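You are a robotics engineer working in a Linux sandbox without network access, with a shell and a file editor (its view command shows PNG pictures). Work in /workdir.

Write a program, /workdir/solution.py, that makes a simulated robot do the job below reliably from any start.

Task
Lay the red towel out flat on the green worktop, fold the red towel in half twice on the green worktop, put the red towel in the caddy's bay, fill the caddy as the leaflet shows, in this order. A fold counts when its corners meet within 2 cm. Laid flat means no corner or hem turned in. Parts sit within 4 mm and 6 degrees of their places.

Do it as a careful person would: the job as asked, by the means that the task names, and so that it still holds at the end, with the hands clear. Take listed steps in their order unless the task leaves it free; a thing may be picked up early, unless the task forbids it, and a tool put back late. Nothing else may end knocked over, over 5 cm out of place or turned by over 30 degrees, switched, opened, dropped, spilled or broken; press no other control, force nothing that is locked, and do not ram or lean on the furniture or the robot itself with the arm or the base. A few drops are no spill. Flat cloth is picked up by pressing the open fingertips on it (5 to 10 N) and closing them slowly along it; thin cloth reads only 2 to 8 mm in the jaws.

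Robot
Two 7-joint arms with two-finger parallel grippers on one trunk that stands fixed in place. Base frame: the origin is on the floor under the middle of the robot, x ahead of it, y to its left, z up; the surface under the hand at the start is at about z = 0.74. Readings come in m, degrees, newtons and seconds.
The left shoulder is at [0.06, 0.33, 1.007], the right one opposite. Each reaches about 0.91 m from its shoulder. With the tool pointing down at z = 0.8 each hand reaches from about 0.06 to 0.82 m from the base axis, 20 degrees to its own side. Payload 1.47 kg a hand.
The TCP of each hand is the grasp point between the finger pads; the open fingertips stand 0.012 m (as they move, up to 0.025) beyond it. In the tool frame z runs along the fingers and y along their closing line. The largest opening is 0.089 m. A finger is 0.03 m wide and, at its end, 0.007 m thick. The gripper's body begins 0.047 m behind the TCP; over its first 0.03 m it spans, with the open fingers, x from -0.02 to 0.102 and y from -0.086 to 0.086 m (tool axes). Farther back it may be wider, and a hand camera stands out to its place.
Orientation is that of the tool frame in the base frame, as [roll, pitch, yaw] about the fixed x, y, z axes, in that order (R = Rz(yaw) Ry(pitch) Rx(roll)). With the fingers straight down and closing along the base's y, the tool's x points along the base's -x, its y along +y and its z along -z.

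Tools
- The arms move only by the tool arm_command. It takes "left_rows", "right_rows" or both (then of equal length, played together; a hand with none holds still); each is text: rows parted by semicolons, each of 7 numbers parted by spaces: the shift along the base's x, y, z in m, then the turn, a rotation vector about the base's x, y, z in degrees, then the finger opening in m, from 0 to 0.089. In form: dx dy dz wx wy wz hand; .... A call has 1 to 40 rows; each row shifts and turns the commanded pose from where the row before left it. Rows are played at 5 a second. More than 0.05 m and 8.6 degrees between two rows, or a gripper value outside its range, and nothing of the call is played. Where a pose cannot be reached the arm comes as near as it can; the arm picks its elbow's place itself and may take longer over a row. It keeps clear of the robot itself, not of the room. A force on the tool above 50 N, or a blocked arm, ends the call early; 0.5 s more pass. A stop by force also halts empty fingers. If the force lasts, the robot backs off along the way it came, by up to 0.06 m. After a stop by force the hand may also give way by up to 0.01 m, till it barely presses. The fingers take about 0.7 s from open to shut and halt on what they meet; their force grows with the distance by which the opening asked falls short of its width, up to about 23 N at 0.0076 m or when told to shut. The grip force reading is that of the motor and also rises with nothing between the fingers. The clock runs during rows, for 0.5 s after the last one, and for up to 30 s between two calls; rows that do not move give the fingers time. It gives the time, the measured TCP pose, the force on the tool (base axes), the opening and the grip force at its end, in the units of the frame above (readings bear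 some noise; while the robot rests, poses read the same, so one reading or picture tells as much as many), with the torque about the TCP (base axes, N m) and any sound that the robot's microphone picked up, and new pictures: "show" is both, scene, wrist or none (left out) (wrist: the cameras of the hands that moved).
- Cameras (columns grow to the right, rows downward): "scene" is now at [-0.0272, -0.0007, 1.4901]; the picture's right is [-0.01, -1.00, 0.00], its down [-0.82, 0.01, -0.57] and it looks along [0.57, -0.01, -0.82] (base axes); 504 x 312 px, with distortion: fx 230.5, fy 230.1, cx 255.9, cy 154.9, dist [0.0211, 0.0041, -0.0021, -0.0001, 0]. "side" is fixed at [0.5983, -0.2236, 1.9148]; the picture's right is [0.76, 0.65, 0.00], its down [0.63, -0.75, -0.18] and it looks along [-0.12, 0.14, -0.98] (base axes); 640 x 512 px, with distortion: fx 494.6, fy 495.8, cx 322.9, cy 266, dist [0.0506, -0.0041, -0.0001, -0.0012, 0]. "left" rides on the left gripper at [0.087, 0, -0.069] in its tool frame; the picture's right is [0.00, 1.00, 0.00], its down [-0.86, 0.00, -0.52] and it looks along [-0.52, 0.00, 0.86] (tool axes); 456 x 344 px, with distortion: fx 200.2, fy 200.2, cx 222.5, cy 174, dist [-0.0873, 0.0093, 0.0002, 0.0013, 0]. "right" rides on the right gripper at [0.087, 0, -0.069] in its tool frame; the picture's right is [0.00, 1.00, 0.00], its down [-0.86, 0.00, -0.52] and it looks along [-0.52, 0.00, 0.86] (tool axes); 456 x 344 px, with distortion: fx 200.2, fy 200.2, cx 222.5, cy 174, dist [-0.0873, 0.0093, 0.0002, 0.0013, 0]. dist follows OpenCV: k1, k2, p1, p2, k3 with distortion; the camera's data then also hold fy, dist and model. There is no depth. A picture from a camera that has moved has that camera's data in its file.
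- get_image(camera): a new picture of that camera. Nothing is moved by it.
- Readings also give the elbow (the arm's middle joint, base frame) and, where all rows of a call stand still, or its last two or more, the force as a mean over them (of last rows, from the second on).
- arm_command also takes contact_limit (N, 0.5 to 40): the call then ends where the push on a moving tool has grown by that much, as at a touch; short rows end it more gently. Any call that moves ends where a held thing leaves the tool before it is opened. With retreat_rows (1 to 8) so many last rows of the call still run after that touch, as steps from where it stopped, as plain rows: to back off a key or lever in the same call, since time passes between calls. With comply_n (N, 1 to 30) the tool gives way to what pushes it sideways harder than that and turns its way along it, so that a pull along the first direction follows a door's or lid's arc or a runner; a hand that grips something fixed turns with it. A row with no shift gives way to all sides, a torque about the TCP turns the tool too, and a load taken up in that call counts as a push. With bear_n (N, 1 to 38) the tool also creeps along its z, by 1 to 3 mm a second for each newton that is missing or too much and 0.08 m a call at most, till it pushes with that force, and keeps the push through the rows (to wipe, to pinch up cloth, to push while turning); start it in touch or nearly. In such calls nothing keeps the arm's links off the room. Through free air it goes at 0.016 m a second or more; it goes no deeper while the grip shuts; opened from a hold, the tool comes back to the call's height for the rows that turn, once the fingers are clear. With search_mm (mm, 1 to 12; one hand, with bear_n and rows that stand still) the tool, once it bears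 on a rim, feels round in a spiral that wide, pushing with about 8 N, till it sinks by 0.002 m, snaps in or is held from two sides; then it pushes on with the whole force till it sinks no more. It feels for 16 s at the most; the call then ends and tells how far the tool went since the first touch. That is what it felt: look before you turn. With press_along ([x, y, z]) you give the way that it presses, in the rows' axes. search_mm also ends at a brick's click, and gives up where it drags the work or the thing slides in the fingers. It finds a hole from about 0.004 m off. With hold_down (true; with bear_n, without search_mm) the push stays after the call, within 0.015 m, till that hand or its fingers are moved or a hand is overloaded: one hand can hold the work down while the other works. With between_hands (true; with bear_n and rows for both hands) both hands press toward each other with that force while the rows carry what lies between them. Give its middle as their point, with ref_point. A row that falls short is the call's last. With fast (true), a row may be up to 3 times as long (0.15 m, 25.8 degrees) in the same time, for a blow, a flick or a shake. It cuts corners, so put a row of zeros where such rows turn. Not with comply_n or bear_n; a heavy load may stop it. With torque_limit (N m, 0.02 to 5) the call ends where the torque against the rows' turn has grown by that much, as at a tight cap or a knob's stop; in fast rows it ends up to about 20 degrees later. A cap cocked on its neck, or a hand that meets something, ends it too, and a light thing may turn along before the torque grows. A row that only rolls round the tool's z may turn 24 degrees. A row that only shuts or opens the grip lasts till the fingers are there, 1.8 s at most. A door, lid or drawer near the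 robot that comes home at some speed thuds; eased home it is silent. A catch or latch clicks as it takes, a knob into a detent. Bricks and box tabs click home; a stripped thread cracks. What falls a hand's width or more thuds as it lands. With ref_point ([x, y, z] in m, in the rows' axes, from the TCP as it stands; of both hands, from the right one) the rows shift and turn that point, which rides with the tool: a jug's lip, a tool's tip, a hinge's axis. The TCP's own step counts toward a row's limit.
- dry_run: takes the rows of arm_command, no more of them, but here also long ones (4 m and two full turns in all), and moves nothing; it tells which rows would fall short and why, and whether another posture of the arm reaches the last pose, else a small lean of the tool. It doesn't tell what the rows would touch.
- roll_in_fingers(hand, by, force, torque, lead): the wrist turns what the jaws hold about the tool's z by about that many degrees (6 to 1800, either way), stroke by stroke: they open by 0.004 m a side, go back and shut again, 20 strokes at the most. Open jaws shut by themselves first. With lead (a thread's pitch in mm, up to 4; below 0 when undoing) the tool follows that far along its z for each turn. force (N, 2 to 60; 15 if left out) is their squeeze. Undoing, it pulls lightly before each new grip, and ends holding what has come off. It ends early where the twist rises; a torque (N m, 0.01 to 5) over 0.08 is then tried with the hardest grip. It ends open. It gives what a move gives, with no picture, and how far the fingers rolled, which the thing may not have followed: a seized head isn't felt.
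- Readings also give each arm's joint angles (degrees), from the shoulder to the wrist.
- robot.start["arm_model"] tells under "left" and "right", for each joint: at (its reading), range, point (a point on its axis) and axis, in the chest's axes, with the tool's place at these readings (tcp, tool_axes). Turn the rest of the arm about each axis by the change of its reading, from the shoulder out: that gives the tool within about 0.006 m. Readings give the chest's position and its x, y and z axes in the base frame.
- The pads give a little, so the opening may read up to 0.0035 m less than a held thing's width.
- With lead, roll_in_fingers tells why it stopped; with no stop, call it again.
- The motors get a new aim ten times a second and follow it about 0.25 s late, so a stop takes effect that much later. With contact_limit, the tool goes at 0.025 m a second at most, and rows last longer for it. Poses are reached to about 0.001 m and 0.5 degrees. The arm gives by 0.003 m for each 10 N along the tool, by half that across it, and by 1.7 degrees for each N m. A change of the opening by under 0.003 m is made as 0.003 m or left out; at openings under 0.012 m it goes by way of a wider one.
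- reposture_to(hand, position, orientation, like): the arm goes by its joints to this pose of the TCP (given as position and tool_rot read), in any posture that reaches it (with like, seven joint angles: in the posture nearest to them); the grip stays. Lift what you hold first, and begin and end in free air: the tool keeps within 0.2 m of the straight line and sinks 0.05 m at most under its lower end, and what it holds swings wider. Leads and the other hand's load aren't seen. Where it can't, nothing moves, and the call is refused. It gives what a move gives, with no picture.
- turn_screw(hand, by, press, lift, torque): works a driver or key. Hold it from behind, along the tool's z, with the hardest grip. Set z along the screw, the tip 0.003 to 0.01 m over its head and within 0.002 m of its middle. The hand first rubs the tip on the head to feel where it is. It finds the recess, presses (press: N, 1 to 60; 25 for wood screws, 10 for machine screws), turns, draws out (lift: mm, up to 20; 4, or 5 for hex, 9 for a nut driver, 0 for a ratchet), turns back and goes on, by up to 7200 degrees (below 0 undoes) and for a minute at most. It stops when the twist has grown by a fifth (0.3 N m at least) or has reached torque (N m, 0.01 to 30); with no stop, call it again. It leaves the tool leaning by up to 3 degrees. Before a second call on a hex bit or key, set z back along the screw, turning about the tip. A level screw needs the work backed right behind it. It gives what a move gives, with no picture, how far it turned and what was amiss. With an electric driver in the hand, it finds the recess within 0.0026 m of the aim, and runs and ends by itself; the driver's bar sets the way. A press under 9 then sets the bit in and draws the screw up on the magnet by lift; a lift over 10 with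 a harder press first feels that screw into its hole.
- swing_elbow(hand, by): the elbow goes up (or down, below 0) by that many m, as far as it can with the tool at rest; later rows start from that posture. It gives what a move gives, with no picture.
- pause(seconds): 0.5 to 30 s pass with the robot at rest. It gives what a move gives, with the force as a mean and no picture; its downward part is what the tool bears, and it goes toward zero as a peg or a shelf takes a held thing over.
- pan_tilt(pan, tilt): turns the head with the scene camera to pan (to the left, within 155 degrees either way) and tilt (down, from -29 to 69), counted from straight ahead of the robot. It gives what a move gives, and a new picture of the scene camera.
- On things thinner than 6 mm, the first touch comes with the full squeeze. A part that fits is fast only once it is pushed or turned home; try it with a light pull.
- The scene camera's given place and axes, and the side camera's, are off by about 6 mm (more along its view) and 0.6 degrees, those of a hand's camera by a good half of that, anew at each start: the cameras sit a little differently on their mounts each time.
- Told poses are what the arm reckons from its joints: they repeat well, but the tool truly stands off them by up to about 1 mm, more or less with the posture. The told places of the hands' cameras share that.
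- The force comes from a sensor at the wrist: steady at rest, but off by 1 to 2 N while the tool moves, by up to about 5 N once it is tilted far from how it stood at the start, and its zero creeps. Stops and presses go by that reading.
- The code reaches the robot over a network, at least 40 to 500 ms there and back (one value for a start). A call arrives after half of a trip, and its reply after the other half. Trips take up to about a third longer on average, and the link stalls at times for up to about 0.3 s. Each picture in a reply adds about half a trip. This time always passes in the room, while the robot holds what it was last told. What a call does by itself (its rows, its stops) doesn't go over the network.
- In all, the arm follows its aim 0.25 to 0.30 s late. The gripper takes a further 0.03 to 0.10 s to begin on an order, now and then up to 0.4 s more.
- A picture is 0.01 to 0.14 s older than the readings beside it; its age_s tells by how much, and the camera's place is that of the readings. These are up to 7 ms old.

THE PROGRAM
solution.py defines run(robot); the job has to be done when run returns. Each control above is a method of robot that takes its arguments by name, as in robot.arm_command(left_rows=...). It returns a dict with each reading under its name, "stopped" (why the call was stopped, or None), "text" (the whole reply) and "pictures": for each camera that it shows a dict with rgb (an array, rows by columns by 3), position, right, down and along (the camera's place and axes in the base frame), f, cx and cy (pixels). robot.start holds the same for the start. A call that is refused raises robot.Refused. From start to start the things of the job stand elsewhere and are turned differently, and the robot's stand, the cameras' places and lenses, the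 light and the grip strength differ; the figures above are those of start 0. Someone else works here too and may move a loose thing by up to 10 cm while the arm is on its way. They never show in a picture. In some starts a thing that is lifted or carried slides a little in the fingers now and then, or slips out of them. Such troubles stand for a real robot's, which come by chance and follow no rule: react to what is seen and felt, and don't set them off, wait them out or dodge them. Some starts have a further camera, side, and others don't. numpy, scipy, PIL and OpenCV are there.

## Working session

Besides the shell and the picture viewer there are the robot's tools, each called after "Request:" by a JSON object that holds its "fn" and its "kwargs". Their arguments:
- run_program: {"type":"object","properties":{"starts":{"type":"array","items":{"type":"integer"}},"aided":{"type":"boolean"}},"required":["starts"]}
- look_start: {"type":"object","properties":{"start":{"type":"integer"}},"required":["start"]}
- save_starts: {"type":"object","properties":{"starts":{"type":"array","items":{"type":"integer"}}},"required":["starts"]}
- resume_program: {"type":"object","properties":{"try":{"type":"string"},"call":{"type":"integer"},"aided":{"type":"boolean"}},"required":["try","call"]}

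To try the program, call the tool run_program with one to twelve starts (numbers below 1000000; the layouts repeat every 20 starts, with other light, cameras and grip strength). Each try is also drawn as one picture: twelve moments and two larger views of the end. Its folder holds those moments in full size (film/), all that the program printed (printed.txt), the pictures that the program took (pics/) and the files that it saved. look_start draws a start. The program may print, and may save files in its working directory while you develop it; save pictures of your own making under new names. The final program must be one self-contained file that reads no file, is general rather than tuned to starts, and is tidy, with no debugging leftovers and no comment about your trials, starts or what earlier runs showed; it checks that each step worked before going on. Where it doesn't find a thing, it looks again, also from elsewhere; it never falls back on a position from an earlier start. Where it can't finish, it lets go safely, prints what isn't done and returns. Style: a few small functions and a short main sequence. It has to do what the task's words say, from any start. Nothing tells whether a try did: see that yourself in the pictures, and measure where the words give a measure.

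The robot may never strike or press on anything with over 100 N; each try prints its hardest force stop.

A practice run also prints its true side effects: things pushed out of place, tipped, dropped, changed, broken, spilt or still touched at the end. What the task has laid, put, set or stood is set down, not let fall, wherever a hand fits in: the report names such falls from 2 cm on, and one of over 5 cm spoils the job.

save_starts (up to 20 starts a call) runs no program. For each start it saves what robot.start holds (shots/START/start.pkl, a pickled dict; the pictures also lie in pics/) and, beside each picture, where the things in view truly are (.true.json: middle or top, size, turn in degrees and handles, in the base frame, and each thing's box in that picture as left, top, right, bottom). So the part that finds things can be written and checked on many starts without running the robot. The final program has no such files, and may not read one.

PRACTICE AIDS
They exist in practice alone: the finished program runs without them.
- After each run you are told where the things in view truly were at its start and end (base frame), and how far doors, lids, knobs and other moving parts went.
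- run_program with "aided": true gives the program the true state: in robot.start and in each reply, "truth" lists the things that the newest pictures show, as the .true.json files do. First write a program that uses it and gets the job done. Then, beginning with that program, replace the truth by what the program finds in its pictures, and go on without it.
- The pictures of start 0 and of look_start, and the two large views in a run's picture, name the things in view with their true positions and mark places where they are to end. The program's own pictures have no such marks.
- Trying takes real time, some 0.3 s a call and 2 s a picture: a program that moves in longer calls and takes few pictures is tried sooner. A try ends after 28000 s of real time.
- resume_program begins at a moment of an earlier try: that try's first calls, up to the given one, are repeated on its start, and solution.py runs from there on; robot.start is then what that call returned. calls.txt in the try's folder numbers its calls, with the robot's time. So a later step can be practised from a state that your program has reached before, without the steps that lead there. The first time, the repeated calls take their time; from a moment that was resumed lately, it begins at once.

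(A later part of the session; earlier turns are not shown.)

```bash
cd /workdir && ls && wc -l src/* && cat dev/mk.sh && cat dev/x4.py
```

```text
__pycache__
dev
pics
runs
shots
solution.py
src
start0
view
  177 src/a_base.py
  118 src/b_view.py
   75 src/c_room.py
  120 src/d_items.py
  109 src/e_scene.py
   83 src/f_cloth.py
  299 src/g_towel.py
  165 src/h_fill.py
 1146 total
# mk.sh main.py : dev build;  mk.sh : final build
cd /workdir
if [ -n "$1" ]; then cat src/[a-y]_*.py $1 > solution.py; else cat src/[a-z]_*.py | grep -v '#DEV' > solution.py; fi
python3 -m py_compile solution.py && wc -l solution.py

def HANG(arms):
    r=arms.robot.get_image(camera='scene'); arms.n+=1
    cv2.imwrite(f'h{arms.n:03d}.png',r['pictures']['scene']['rgb'][...,::-1])
    t={t['name']:t for t in r['truth']}.get('red towel'); log(f'#{arms.n} hang',t and np.round(np.array(t['own_corners'])*1000).astype(int).tolist())
def start_no():
    import re
    return int(re.findall(r'start(\d+)',os.getcwd())[-1])
def run(robot):
    global ACROSS
    ACROSS=start_no()>=20
    arms=Arms(robot)
    try:
        scene=get_ready(arms); log(scene)
        for h in REST: calibrate(arms,scene,h)
        flat=lay_flat(arms,scene)
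        stack=fold_twice(arms,scene,flat)
    except Failed as e: print(e); arms.look(LEFT)
```

```bash
cd /workdir && cat src/a_base.py src/e_scene.py
```

```text
"""Lay a towel flat, fold it twice, stow it in the caddy's bay and fill the caddy's holes.

A hand's pose is the array [x, y, z, heading, lean x, lean y, opening]: the heading is the
bearing from the TCP to the hand's camera, the lean is how far the fingers point off the vertical.
"""
import os, pickle, time  #DEV
from collections import namedtuple
from itertools import chain

import cv2
import numpy as np
from scipy import ndimage, optimize
from scipy.spatial.transform import Rotation

LEFT, RIGHT = "left", "right"
SHOULDER = {LEFT: np.array([0.06, 0.33, 1.007]), RIGHT: np.array([0.06, -0.33, 1.007])}
OPEN = 0.089
TABLE = 0.74
UP = np.array([0.0, 0.0, 1.0])
np.set_printoptions(precision=3, suppress=True, linewidth=200)  #DEV
def log(*a):  #DEV
    with open('log.txt', 'a') as f: print(*a, file=f)  #DEV


class Failed(Exception):
    """A step did not work out."""


# ---------------------------------------------------------------- geometry

def unit(degrees):
    return np.array([np.cos(np.radians(degrees)), np.sin(np.radians(degrees))])


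def bearing(vector):
    return np.degrees(np.arctan2(vector[1], vector[0]))


def wrap(degrees, period=360.0):
    return (degrees + period / 2) % period - period / 2


def length(vector):
    return np.linalg.norm(vector, axis=-1)


def turned(points, degrees):
    return np.asarray(points) @ np.array([unit(degrees), unit(degrees + 90)])


def pose(xy, z, heading, opening, lean=(0, 0)):
    return np.array([xy[0], xy[1], z, heading, lean[0], lean[1], opening], float)


def changed(old, shift=(0, 0, 0), z=None, heading=None, lean=None, opening=None):
    new = old.copy()
    new[:len(shift)] += shift
    for index, value in ((2, z), (3, heading), (slice(4, 6), lean), (6, opening)):
        if value is not None:
            new[index] = value
    return new


def attitude(p):
    return Rotation.from_rotvec([p[5], -p[4], 0], degrees=True) * Rotation.from_euler("xz", [180, p[3]], degrees=True)


def azimuth(hand, xy):
    return bearing(np.asarray(xy)[:2] - SHOULDER[hand][:2])


def wrist(hand, p):
    """Where a pose puts the wrist, counted from the shoulder."""
    outward = np.append(unit(azimuth(hand, p)), 0)
    along = attitude(p).apply(UP)
    across = outward - along * (outward @ along)
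    return p[:3] - 0.247 * along - 0.076 * across / length(across) - SHOULDER[hand]


def wrist_out(hand, p):
    return wrist(hand, p)[:2] @ unit(azimuth(hand, p))


def in_reach(hand, p):
    """The pose, leant as far as needed to keep the wrist within reach and off the shoulder's vertical."""
    for extra in sorted(range(-30, 61), key=abs):
        leant = changed(p, lean=p[4:6] + extra * unit(azimuth(hand, p)))
        if wrist_out(hand, leant) > 0.12 and length(wrist(hand, leant)) < 0.635:
            break
    return leant


def turnable(hand, xy, heading):
    """The heading nearest to the wanted one that the wrist's last joint allows at this place."""
    return azimuth(hand, xy) + np.clip(wrap(heading - azimuth(hand, xy)), -165, 165)


# ---------------------------------------------------------------- arms

class Arms:
    """Moves the hands through poses and takes their pictures."""

    def __init__(self, robot):
        self.robot = robot
        self.state = robot.start
        self.opening = {LEFT: OPEN, RIGHT: OPEN}
        self.camera_shift = {LEFT: np.zeros(3), RIGHT: np.zeros(3)}
        self.n = 0; self.things = {}  #DEV
        for h in self.opening:  #DEV
            self.opening[h] = 0.0 if self.state[h + '_finger_force'] > 8 else min(OPEN, self.state[h + '_grip_width'])  #DEV

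    def at(self, hand):
        turn = Rotation.from_euler("xyz", self.state[hand + "_tool_rot"], degrees=True)
        along = turn.apply([0, 0, 1])
        lean = unit(bearing(along)) * np.degrees(np.arccos(np.clip(-along[2], -1, 1)))
        heading = bearing((Rotation.from_rotvec([-lean[1], lean[0], 0], degrees=True) * turn).apply([1, 0, 0]))
        place = self.state[hand + "_position"]
        wound = azimuth(hand, place) + self.state[hand + "_joint angles"][6] * (1 if hand == LEFT else -1)
        return pose(place, place[2], wound + wrap(heading - wound), self.opening[hand], lean)

    def width(self, hand):
        return self.state[hand + "_grip_width"]

    def move(self, paths, step=0.045, rest=0, **options):
        """Go through each hand's list of poses, leg by leg together; tells whether the hands fell short."""
        paths = {hand: np.vstack([self.at(hand), path]) for hand, path in paths.items()}
        rows = {hand: [] for hand in paths}
        for leg in range(len(next(iter(paths.values()))) - 1):
            spans = [path[leg + 1] - path[leg] for path in paths.values()]
            count = max(max(length(s[:3]) / step, (abs(s[3]) + length(s[4:6])) / 8, 1) for s in spans)
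            for hand, path in paths.items():
                poses = np.linspace(path[leg], path[leg + 1], int(np.ceil(count)) + 1)
                rows[hand] += [[*(b[:3] - a[:3]), *(attitude(b) * attitude(a).inv()).as_rotvec(degrees=True), b[6]]
                               for a, b in zip(poses, poses[1:])]
        self.play({hand: r + [[0] * 6 + r[-1][6:]] * rest for hand, r in rows.items()}, **options)
        return bool(self.state["stopped"]) or any(length(self.at(hand)[:3] - path[-1, :3]) > 0.012 for hand, path in paths.items())

    def play(self, rows, **options):
        """Play rows in calls that each turn the hands by a limited angle, since the elbows swing along."""
        rows = {hand: np.array(r, float) for hand, r in rows.items()}
        while len(next(iter(rows.values()))):
            count = min(40, *(np.sum(np.cumsum(abs(r[:, 5])) < 95) for r in rows.values()))
            for hand in rows:
                self.mind_elbow(hand)
            texts = {hand + "_rows": ";".join(" ".join(f"{v:.5f}" for v in row) for row in r[:count]) for hand, r in rows.items()}
            t0 = self.state['time_s']  #DEV
            self.state = self.robot.arm_command(**texts, **options)
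            self.opening.update({hand: r[:count][-1, 6] for hand, r in rows.items()})
            self.n += 1; s = self.state  #DEV
            short = [l[:130] for l in s['text'].split('\n') if 'out of reach' in l or 'sound' in l or 'clear of' in l or 'first touch' in l]  #DEV
            log(f"#{self.n} t={s['time_s']:.1f} ({s['time_s']-t0:.1f})", *[f"{h[0].upper()} {self.at(h)[:3]} {self.at(h)[3:6].round().astype(int)} F{s[h+'_force']} w{s[h+'_grip_width']} j{np.round(s[h+'_joint angles']).astype(int)}" for h in rows], (s['stopped'] or '')[:110], *short)  #DEV
            if self.state["stopped"]:
                return
            rows = {hand: r[count:] for hand, r in rows.items()}

    def mind_elbow(self, hand):
        """Raise an elbow that has swung aside, where it might meet a wall."""
        reach = wrist(hand, self.at(hand))
        elbow = self.state[hand + "_elbow"] - SHOULDER[hand]
        aside = elbow[:2] @ unit(bearing(reach) + 90)
        if abs(aside) > 0.02 + 0.35 * length(np.cross(elbow, reach)) / length(reach):
            self.state = self.robot.swing_elbow(hand=hand, by=0.3)
            self.n += 1; log(f"#{self.n} t={self.state['time_s']:.1f} swing", hand, elbow, self.state[hand + '_elbow'] - SHOULDER[hand], self.state['stopped'])  #DEV

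    def unwind(self, hand, p):
        """Go by the joints to a pose, with the elbow up and the wrist in the middle of its range."""
        swing = azimuth(hand, p) * (-1 if hand == LEFT else 1)
        self.state = self.robot.reposture_to(hand=hand, position=list(p[:3]), like=[swing, -30, 0, 135, 0, 60, swing],
                                             orientation=list(attitude(p).as_euler("xyz", degrees=True)))
        self.n += 1; log(f"#{self.n} t={self.state['time_s']:.1f} reposture", hand, self.state[hand + '_joint angles'], self.state['stopped'])  #DEV

    def look(self, hand):
        reply = self.robot.get_image(camera=hand)
        self.n += 1; self.things.update({t['name']: t for t in reply.get('truth') or []})  #DEV
        pickle.dump({'pic': reply['pictures'][hand], 'truth': dict(self.things), 'at': self.at(hand), 'hand': hand, 'shift': self.camera_shift[hand], 'width': self.width(hand)}, open(f'p{self.n:03d}.pkl', 'wb'))  #DEV
        t = self.things.get('red towel'); log(f'#{self.n} look', hand, *([np.round(np.array(t['own_corners']) * 1000).astype(int).tolist(), t['lies_open']] if t else []))  #DEV
        return View(reply["pictures"][hand], self.camera_shift[hand], self.width(hand))


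# ---------------------------------------------------------------- keeping clear, looking about

def shell(low, high):
    """Points on the faces of a box, about 2 cm apart."""
    axes = [np.linspace(a, b, int((b - a) / 0.02) + 2) for a, b in zip(low, high)]
    points = np.stack(np.meshgrid(*axes), -1).reshape(-1, 3)
    return points[(np.isclose(points, low) | np.isclose(points, high)).any(1)]


HAND_BODY = np.vstack([shell((-0.02, -0.086, -0.077), (0.102, 0.086, -0.047)),
                       shell((-0.05, -0.06, -0.15), (0.115, 0.06, -0.077))])


def hand_points(p, load=None):
    half = max(p[6] / 2, load.radius if load else 0)
    finger = np.array([[x, half + y, z] for x in (-0.015, 0.015) for y, z in ((0.008, 0.015), (0.012, -0.015), (0.03, -0.045))])
    points = [HAND_BODY, finger, finger * [1, -1, 1]]
    if load:
        points.append(surface([(0, load.radius), (0.04, load.radius)], Place(load.grip * UP, -UP)))
    return attitude(p).apply(np.vstack(points)) + p[:3]


def clearance(scene, p, load=None, but=None):
    """The gap between the hand with its load and the walls, leaflet, caddy and condiments other than one."""
    room, points = scene.room, hand_points(p, load)
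    x, y, z = points.T
    leaflet = [0.94 * (room.leaflet_foot - x) + 0.34 * (z - TABLE), y - room.leaflet_left, room.right + 0.1 - y, z - TABLE - 0.27]
    caddy = [*(abs(turned(points[:, :2] - scene.caddy[:2], -scene.caddy[2])) - CADDY_HALF).T, z - RIM]
    gaps = [y - room.right, room.left - y, room.leaflet_foot + 0.2 - x, np.max(leaflet, axis=0), np.max(caddy, axis=0)]
    for item, place in scene.places:
        if item is not but:
            up = np.clip((points - place.foot) @ place.axis, 0, item.height - item.radius)
            gaps.append(length(points - place.foot - np.outer(up, place.axis)) - item.radius)
    return np.min(gaps)


def wrist_allows(hand, p):
    return abs(p[3] - azimuth(hand, p)) < 168


def viewpoint(hand, xy, height, heading=0.0):
    """The pose whose camera sees this place from above, at this height over the worktop."""
    way = unit(heading)
    for lean in (20, 12, 4, -4, -12):
        back = 0.087 - 0.0015 * lean + height * np.tan(np.radians(lean - 15))
        p = pose(xy - way * back, TABLE + height - 0.095, heading, OPEN, way * lean)
        if wrist_out(hand, p) > 0.15:
            break
    return in_reach(hand, p)


def travel(arms, hand, goal, over):
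    """Go to a pose: up, across at no less than a height, and down."""
    start = arms.at(hand)
    high = [in_reach(hand, changed(p, z=max(start[2], goal[2], over))) for p in (start, goal)]
    if arms.move({hand: high + [goal]}):
        raise Failed(f"the {hand} hand did not get to its place")


def look_from(arms, hand, xy, height, heading=0.0, over=0.95):
    travel(arms, hand, viewpoint(hand, np.asarray(xy, float), height, heading), over)
    return arms.look(hand)


Scene = namedtuple("Scene", "room caddy places")
REST = {LEFT: pose((0.33, 0.3), 1.27, 0, OPEN, (20, 0)), RIGHT: pose((0.33, -0.33), 1.27, 0, OPEN, (20, 0))}


def park(arms, hand):
    travel(arms, hand, in_reach(hand, pose((0.38, 1.1 * SHOULDER[hand][1]), 1.12, 0, OPEN)), 0.95)


def get_ready(arms):
    """Bring both hands to rest above the worktop, cameras forward, and survey it."""
    arms.move({hand: [changed(arms.at(hand), z=1.1), changed(REST[hand], z=1.15, heading=arms.at(hand)[3], lean=(0, 0))] for hand in REST})
    for hand in REST:
        arms.unwind(hand, REST[hand])
    views = {hand: arms.look(hand) for hand in REST}
    room = find_room(views.values())
    return Scene(room, locate_caddy(arms, room, [views[RIGHT]]), [])


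def locate_caddy(arms, room, views=(), empty=range(4)):
    spots = [(room.front + x, room.right + y) for x, y in ((0.17, 0.45), (0.22, 0.35), (0.2, 0.55))]
    for view in chain(views, (look_from(arms, RIGHT, spot, 0.42) for spot in spots)):
        caddy = find_caddy(view, room, empty)
        if caddy is not None:
            return caddy
    raise Failed("the caddy was not found")


def calibrate(arms, scene, hand):
    """Find where the hand's camera sits, from its fingertips against the bare worktop."""
    for x, y in ((0.2, 0.0), (0.26, 0.05), (0.23, -0.03)):
        spot = (scene.room.front + x, free_from(scene) + 0.1 + y)
        travel(arms, hand, in_reach(hand, pose(spot, 0.86, 0, OPEN)), 1.05)
        shift, contrast = camera_shift(arms.look(hand), arms.width(hand))
        log('shift', hand, shift * 1000, contrast)  #DEV
        if contrast > 0.3 and length(shift) < 0.015:
            arms.camera_shift[hand] = shift
            break
    park(arms, hand)


def free_from(scene):
    """The y from which the worktop, to the left of the caddy and the leaflet, is free for the towel."""
    return max(on_caddy(scene.caddy, box(*CADDY_HALF))[:, 1].max() + 0.04, scene.room.leaflet_left + 0.08)
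```

```bash
cd /workdir && cat src/g_towel.py
```

```text
# ---------------------------------------------------------------- pinching cloth

TOUCH = TABLE + 0.029
CORNER_OPENING = 0.05
SIDE = {LEFT: 1, RIGHT: -1}


def work_corner(scene):
    """The near right corner of the place where the towel is worked on."""
    return np.array([max(scene.room.front + 0.03, 0.27), free_from(scene) + 0.035])


def stand_aside(arms, scene):
    """Take the right hand, low down, out from under the left arm and out of its view."""
    travel(arms, RIGHT, pose((max(scene.room.front + 0.1, 0.35), free_from(scene) - 0.12), 0.87, 0, OPEN), 0.87)


def slide_fingers(arms, shifts, openings, force):
    """Go through openings with the fingertips pressed on the cloth, while each hand drifts by its shift."""
    shares = np.diff([openings[0]] + openings) / (openings[-1] - openings[0])
    sway = {hand: 0.0006 * unit(arms.at(hand)[3]) for hand in shifts}
    arms.play({hand: [[*(shift * share + sway[hand] * (-1) ** n), 0, 0, 0, 0, opening]
                      for n, (opening, share) in enumerate(zip(openings, shares))] for hand, shift in shifts.items()}, bear_n=force)


def pinch(arms, grips, shifts, force=7):
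    """Set the open fingertips on the cloth and close them along it."""
    arms.move({hand: [changed(grip, (0, 0, 0.025)), grip] for hand, grip in grips.items()})
    wide = next(iter(grips.values()))[6]
    slide_fingers(arms, shifts, [wide, *np.arange(wide, 0.0125, -0.007), 0, 0], force)


def smooth_out(arms, shifts, wide):
    """Open the fingers on the cloth so that they wipe the pinched ridge flat, and lift them off."""
    slide_fingers(arms, shifts, [0, 0, 0.013, *np.linspace(0.02, wide, int(wide / 0.009) + 1)], 3.5)
    arms.move({hand: [changed(arms.at(hand), (0, 0, 0.06))] for hand in shifts}, step=0.03)


def has_cloth(arms, hand):
    return arms.opening[hand] == 0 and arms.width(hand) > 0.0013


def holding(hand, xy, z, heading, lean=(0, 0)):
    """The pose whose shut fingertips are over this place."""
    p = in_reach(hand, pose(xy, z, heading, 0, lean))
    return changed(p, -0.02 * attitude(p).apply(UP)[:2])


def carry(arms, paths, step=0.035, rest=0):
    if arms.move(paths, step, rest) or not all(has_cloth(arms, hand) for hand in paths):
        raise Failed("the towel slipped")


def look_at_towel(arms, scene, hand, spot, height):
    """The towel's outline, from over this spot or else from higher up over the whole free worktop."""
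    for xy, up in ((spot, height), (work_corner(scene) + [0.15, 0.25], 0.55), (work_corner(scene) + [0.15, -0.1], 0.55)):
        try:
            return Cloth(look_from(arms, hand, xy, up), scene)
        except Failed as failure:
            missing = failure
    raise missing


# ---------------------------------------------------------------- laying the towel flat

ACROSS = False  #DEV
def camera_turn(hand):
    return 0 if ACROSS else 90 * SIDE[hand]


def corner_grip(hand, tip):
    xy = tip.xy + unit(tip.inward) * (0.036 if ACROSS else 0.009 + CORNER_OPENING / 2)
    return pose(xy, TOUCH, turnable(hand, xy, tip.inward + camera_turn(hand)), CORNER_OPENING)


def can_pinch(scene, hand, tip):
    grip = corner_grip(hand, tip)
    return 0.12 < length(wrist(hand, grip)) < 0.66 and clearance(scene, grip) > 0.005 and grip[0] > scene.room.front + 0.02


def inward_of(arms, hand):
    """The direction from the corner that a hand holds into the cloth."""
    return unit(arms.at(hand)[3] - camera_turn(hand))


def flaw(tip):
    """How unlike a flat corner of the towel a tip of the outline is."""
    return abs(tip.angle - 92) / 50 + 100 * tip.bent + 30 * tip.blunt


def take_corners(arms, tips):
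    """Pinch a tip with each hand."""
    grips = {hand: in_reach(hand, corner_grip(hand, tip)) for hand, tip in tips.items()}
    for hand, grip in grips.items():
        log('corner', hand, tips[hand])  #DEV
        travel(arms, hand, changed(grip, z=0.83), 0.86)
    pinch(arms, grips, {hand: inward_of(arms, hand) * (0 if ACROSS else CORNER_OPENING / 2) for hand in grips})
    if not all(has_cloth(arms, hand) for hand in grips):
        raise Failed("a corner of the towel was missed")


def best_tip(scene, hand, cloth, cost):
    """The tip that costs least of those that the hand can pinch, or else a place on the rim."""
    rim = [Tip(xy, bearing(cloth.middle - xy), 180, 0.02, 0.01) for xy in cloth.edge[cloth.visible][::30]]
    for tip in sorted(cloth.tips(), key=cost) + sorted(rim, key=cost):
        if can_pinch(scene, hand, tip):
            return tip
    raise Failed("the towel lies out of reach")


def put_down_corners(arms, hands):
    """Land the held corners so that their tips are swept outward, and smooth them out."""
    inward = {hand: inward_of(arms, hand) for hand in hands}
    back = 0 if ACROSS else 0.016
    arms.move({hand: [changed(arms.at(hand), back * inward[hand], z=TOUCH)] for hand in hands}, 0.008)
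    smooth_out(arms, {hand: -inward[hand] * (0 if ACROSS else 0.55 * CORNER_OPENING + 0.008) for hand in hands}, 1.1 * CORNER_OPENING)


def draw_out(arms, scene, hand, reach):
    """Let the towel hang from one hand, then draw it so far along the worktop, so that its farthest corner trails."""
    x, y = work_corner(scene) + [0.14, -0.02]
    here, heading = arms.at(hand), camera_turn(hand) - 90 * SIDE[hand]
    carry(arms, {hand: [holding(hand, here[:2], max(here[2], 0.87), here[3]), holding(hand, (x + 0.03, y + 0.2), 1.25, (here[3] + heading) / 2),
                        holding(hand, (x, y), 1.26, heading)]}, 0.045, 2)
    carry(arms, {hand: [holding(hand, (x, y + share * reach), z, heading) for share, z in ((0.3, 1.19), (0.85, 0.91), (1, 0.79))]})


def take_diagonal(arms, scene, heap):
    """Get two opposite corners into the hands."""
    take_corners(arms, {LEFT: best_tip(scene, LEFT, heap, lambda tip: flaw(tip) - 6 * length(tip.xy - heap.middle))})
    draw_out(arms, scene, LEFT, 0.52)
    held = arms.at(LEFT)[:2]
    cloth = look_at_towel(arms, scene, RIGHT, held - [0, 0.4], 0.33)
    log('span', length(cloth.edge - held).max())  #DEV
    take_corners(arms, {RIGHT: best_tip(scene, RIGHT, cloth, lambda tip: flaw(tip) - 30 * length(tip.xy - held))})


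def long_edge(scene, cloth):
    """The two tips, by hand, that are most like the ends of a long edge running from side to side; or None."""
    def cost(pair):
        return flaw(pair[0]) + flaw(pair[1]) + 4 * abs(length(pair[0].xy - pair[1].xy) - 0.43)

    tips = cloth.tips()
    pairs = [(left, right) for left in tips for right in tips
             if left.xy[1] - right.xy[1] > 0.25 and 0.335 < length(left.xy - right.xy) < 0.47
             and can_pinch(scene, LEFT, left) and can_pinch(scene, RIGHT, right)]
    log('pairs', sorted(round(cost(p), 2) for p in pairs))  #DEV
    return dict(zip(SIDE, min(pairs, key=cost))) if pairs else None


def lay(arms, scene, widest, slant, way):
    """Hang the towel taut between the hands, then draw it out on the worktop away from the robot (way 1) or toward it (-1).

    The slant is the angle off the line between the hands at which the held corners come to lie.
    """
    def hands_at(ahead, z, span, share):
        poses = {hand: holding(hand, (start + way * ahead, middle + side * span / 2), z, camera_turn(hand) - side * (90 + way * slant * share),
                               (30 * (1 - share) if way < 0 else 0, 0)) for hand, side in SIDE.items()}
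        return poses

    def through(*legs):
        return {hand: [leg[hand] for leg in legs] for hand in SIDE}

    front, middle = scene.room.front, work_corner(scene)[1] + TOWEL_LENGTH / 2
    start = max(front - 0.03, 0.25) if way > 0 else max(front + 0.075, 0.3) + 0.35
    span = min(length(arms.at(LEFT)[:2] - arms.at(RIGHT)[:2]), widest) - 0.02
    lifted = {hand: holding(hand, arms.at(hand)[:2], 0.85, arms.at(hand)[3]) for hand in SIDE}
    carry(arms, through(lifted, hands_at(0.0, 1.05, span, 0)), 0.04)
    apart = length(arms.at(LEFT)[:2] - arms.at(RIGHT)[:2])
    taut = arms.move(through(hands_at(0.0, 1.05, widest, 0)), 0.003, contact_limit=3)
    span += length(arms.at(LEFT)[:2] - arms.at(RIGHT)[:2]) - apart - 0.008 * taut
    log('lay', way, span, taut); HANG(arms)  #DEV
    carry(arms, through(hands_at(0, 1.035, span, 0), hands_at(0.13, 0.985, span, 0.3), hands_at(0.335, 0.795, span, 1),
                        hands_at(0.35, TOUCH + (0.004 if ACROSS else 0.016), span, 1)), 0.03)
    put_down_corners(arms, SIDE)


def lies_flat(cloth):
    """Whether the whole weave shows between each two opposite sides and all four corners are sharp."""
    missing = []
    for heading, size in ((90, TOWEL_LENGTH), (0, TOWEL_WIDTH)):
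        low, high = cloth.sides(heading)[1]
        missing.append(size - (np.percentile(high, 15) - np.percentile(low, 85)) if len(low) and len(high) else size)
    corners = [tip for tip in cloth.tips() if tip.angle < 120 and tip.blunt < 0.008 and length(tip.xy - cloth.middle) > 0.235]
    log('flat', np.array(missing), cloth.area / 0.135, [(round(t.angle), round(t.blunt * 1000, 1)) for t in cloth.tips()])  #DEV
    return max(missing) < 0.018 and len(corners) == 4


def let_towel_go(arms, scene):
    """Put down on the worktop whatever the hands still hold, and open them."""
    holders = [hand for hand in SIDE if has_cloth(arms, hand)]
    aloft = [hand for hand in holders if arms.at(hand)[2] > TOUCH + 0.03]
    for hand in SIDE:
        if hand not in aloft[:1]:
            arms.move({hand: [changed(arms.at(hand), opening=0.055)]}, rest=2)
            arms.move({hand: [changed(arms.at(hand), (0, 0, 0.05))]})
    if RIGHT not in aloft[:1]:
        stand_aside(arms, scene)
    if LEFT not in aloft[:1]:
        park(arms, LEFT)
    for hand in aloft[:1]:
        draw_out(arms, scene, hand, 0.42 if hand == LEFT else 0.27)
        put_down_corners(arms, [hand])


def survey_towel(arms, scene):
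    stand_aside(arms, scene)
    return look_at_towel(arms, scene, LEFT, work_corner(scene) + [0.18, 0.25], 0.5)


def lay_flat(arms, scene):
    """Spread the towel out, by a long edge once one shows and by a diagonal till then; gives its outline."""
    for _ in range(7):
        cloth = survey_towel(arms, scene)
        if lies_flat(cloth):
            return cloth
        tips = long_edge(scene, cloth)
        try:
            if tips:
                take_corners(arms, tips)
                lay(arms, scene, 0.365, 45, -np.sign(sum(unit(tip.inward)[0] for tip in tips.values())))
            else:
                take_diagonal(arms, scene, cloth)
                lay(arms, scene, 0.42, 0, 1)
        except Failed as failure:
            log('FAILED', failure)  #DEV
            let_towel_go(arms, scene)
    raise Failed("the towel did not come to lie flat")


# ---------------------------------------------------------------- folding

def on_line(middle, z, heading, span):
    """The poses of both hands on the ends of a line, with their cameras facing away from each other."""
    ends = {hand: middle + side * unit(heading) * span / 2 for hand, side in SIDE.items()}
    return {LEFT: holding(LEFT, ends[LEFT], z, heading), RIGHT: holding(RIGHT, ends[RIGHT], z, turnable(RIGHT, ends[RIGHT], heading + 180))}


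def pinch_line(arms, ends, opening):
    """Pinch a ridge along the line from the right hand's end to the left hand's."""
    grips = on_line(ends.mean(0), TOUCH + 0.002, bearing(ends[1] - ends[0]), length(ends[1] - ends[0]))
    grips = {hand: changed(grip, opening=opening) for hand, grip in grips.items()}
    for hand, grip in grips.items():
        travel(arms, hand, changed(grip, z=0.83), 0.86)
    for aside in (0, 0.005, -0.005):
        pinch(arms, {hand: changed(grip, aside * unit(grip[3] + 90)) for hand, grip in grips.items()}, dict.fromkeys(grips, np.zeros(2)))
        grips = {hand: grip for hand, grip in grips.items() if not 0.0013 < arms.width(hand) < (0.0095 if opening > 0.06 else 0.02)}
        if not grips:
            return
        smooth_out(arms, dict.fromkeys(grips, np.zeros(2)), opening)
    raise Failed("the fold line could not be pinched")


def fold(arms, ends, opening, hang_at, heading, half):
    """Lift the towel by the line that halves it, so that the halves hang together, and draw them out on the worktop."""
    pinch_line(arms, ends, opening)
    span, way = length(ends[1] - ends[0]), unit(heading + 90)
    legs = [on_line(ends.mean(0), 0.83, bearing(ends[1] - ends[0]), span)]
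    legs += [on_line(hang_at + way * ahead, TOUCH + up, heading, span)
             for ahead, up in ((0, half + 0.006), (0.015, half - 0.015), (half + 0.02, 0.021), (half + 0.055, 0.003))]
    carry(arms, {hand: [leg[hand] for leg in legs[:2]] for hand in SIDE}, 0.03, 3)
    carry(arms, {hand: [leg[hand] for leg in legs[2:]] for hand in SIDE}, 0.025)
    wide = 0.6 * opening
    arms.move({hand: [changed(legs[-1][hand], way * wide / 2, opening=wide)] for hand in SIDE}, 0.006, 1)
    arms.move({hand: [changed(arms.at(hand), (*way * 0.01, 0.07))] for hand in SIDE})


def fold_twice(arms, scene, flat):
    """Fold the flat towel across its length and then across its width; gives the outline of the stack."""
    corner = work_corner(scene)
    fold(arms, flat.halving_line(0, (0.016, 0.016), 0), 0.05, corner + [0.2, -0.02], 5, TOWEL_LENGTH / 2)
    stand_aside(arms, scene)
    doubled = look_at_towel(arms, scene, LEFT, corner + [0.18, 0.17], 0.45)
    fold(arms, doubled.halving_line(90, (0.022, 0.016), 0), 0.075, corner + [0.28, 0.15], 90, TOWEL_WIDTH / 2)
    park(arms, LEFT)
    return look_at_towel(arms, scene, RIGHT, corner + [0.14, 0.15], 0.3)


# ---------------------------------------------------------------- stowing

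def stow(arms, scene, stack):
    """Take the stack by the end with its corners and draw it into the bay, in over the caddy's rim."""
    heading, local = stack.frame(0)
    corner = stack.middle + turned([np.percentile(local[:, 0], 90), np.percentile(local[:, 1], 8)], heading)
    grip = pose(corner + turned([-0.012 - 0.044, 0.016], heading), TOUCH + 0.005, heading - 90, 0.088)
    travel(arms, RIGHT, changed(grip, z=0.84), 0.86)
    pinch(arms, {RIGHT: grip}, {RIGHT: 0.044 * unit(heading)}, 10)
    way = -45 + wrap(scene.caddy[2] + 90 + 45, 180)
    here = arms.at(RIGHT)

    def over_bay(ahead, z, lean):
        return pose(on_caddy(scene.caddy, BAY) + turned([ahead, 0.04], way), z, way, 0, lean * unit(way))

    lifted = [changed(here, -back * unit(here[3]), z=z, lean=lean * unit(here[3])) for back, z, lean in ((0.01, 0.82, 15), (0.08, 1.0, 50))]
    carry(arms, {RIGHT: lifted + [over_bay(-0.15, 1.02, 50)]}, 0.03, 2)
    carry(arms, {RIGHT: [over_bay(-0.15, 0.96, 50), over_bay(-0.02, 0.85, 35), over_bay(0.06, 0.8, 20), over_bay(0.08, 0.783, 20)]}, 0.02)
    smooth_out(arms, {RIGHT: -0.044 * unit(way + 90)}, 0.088)
```

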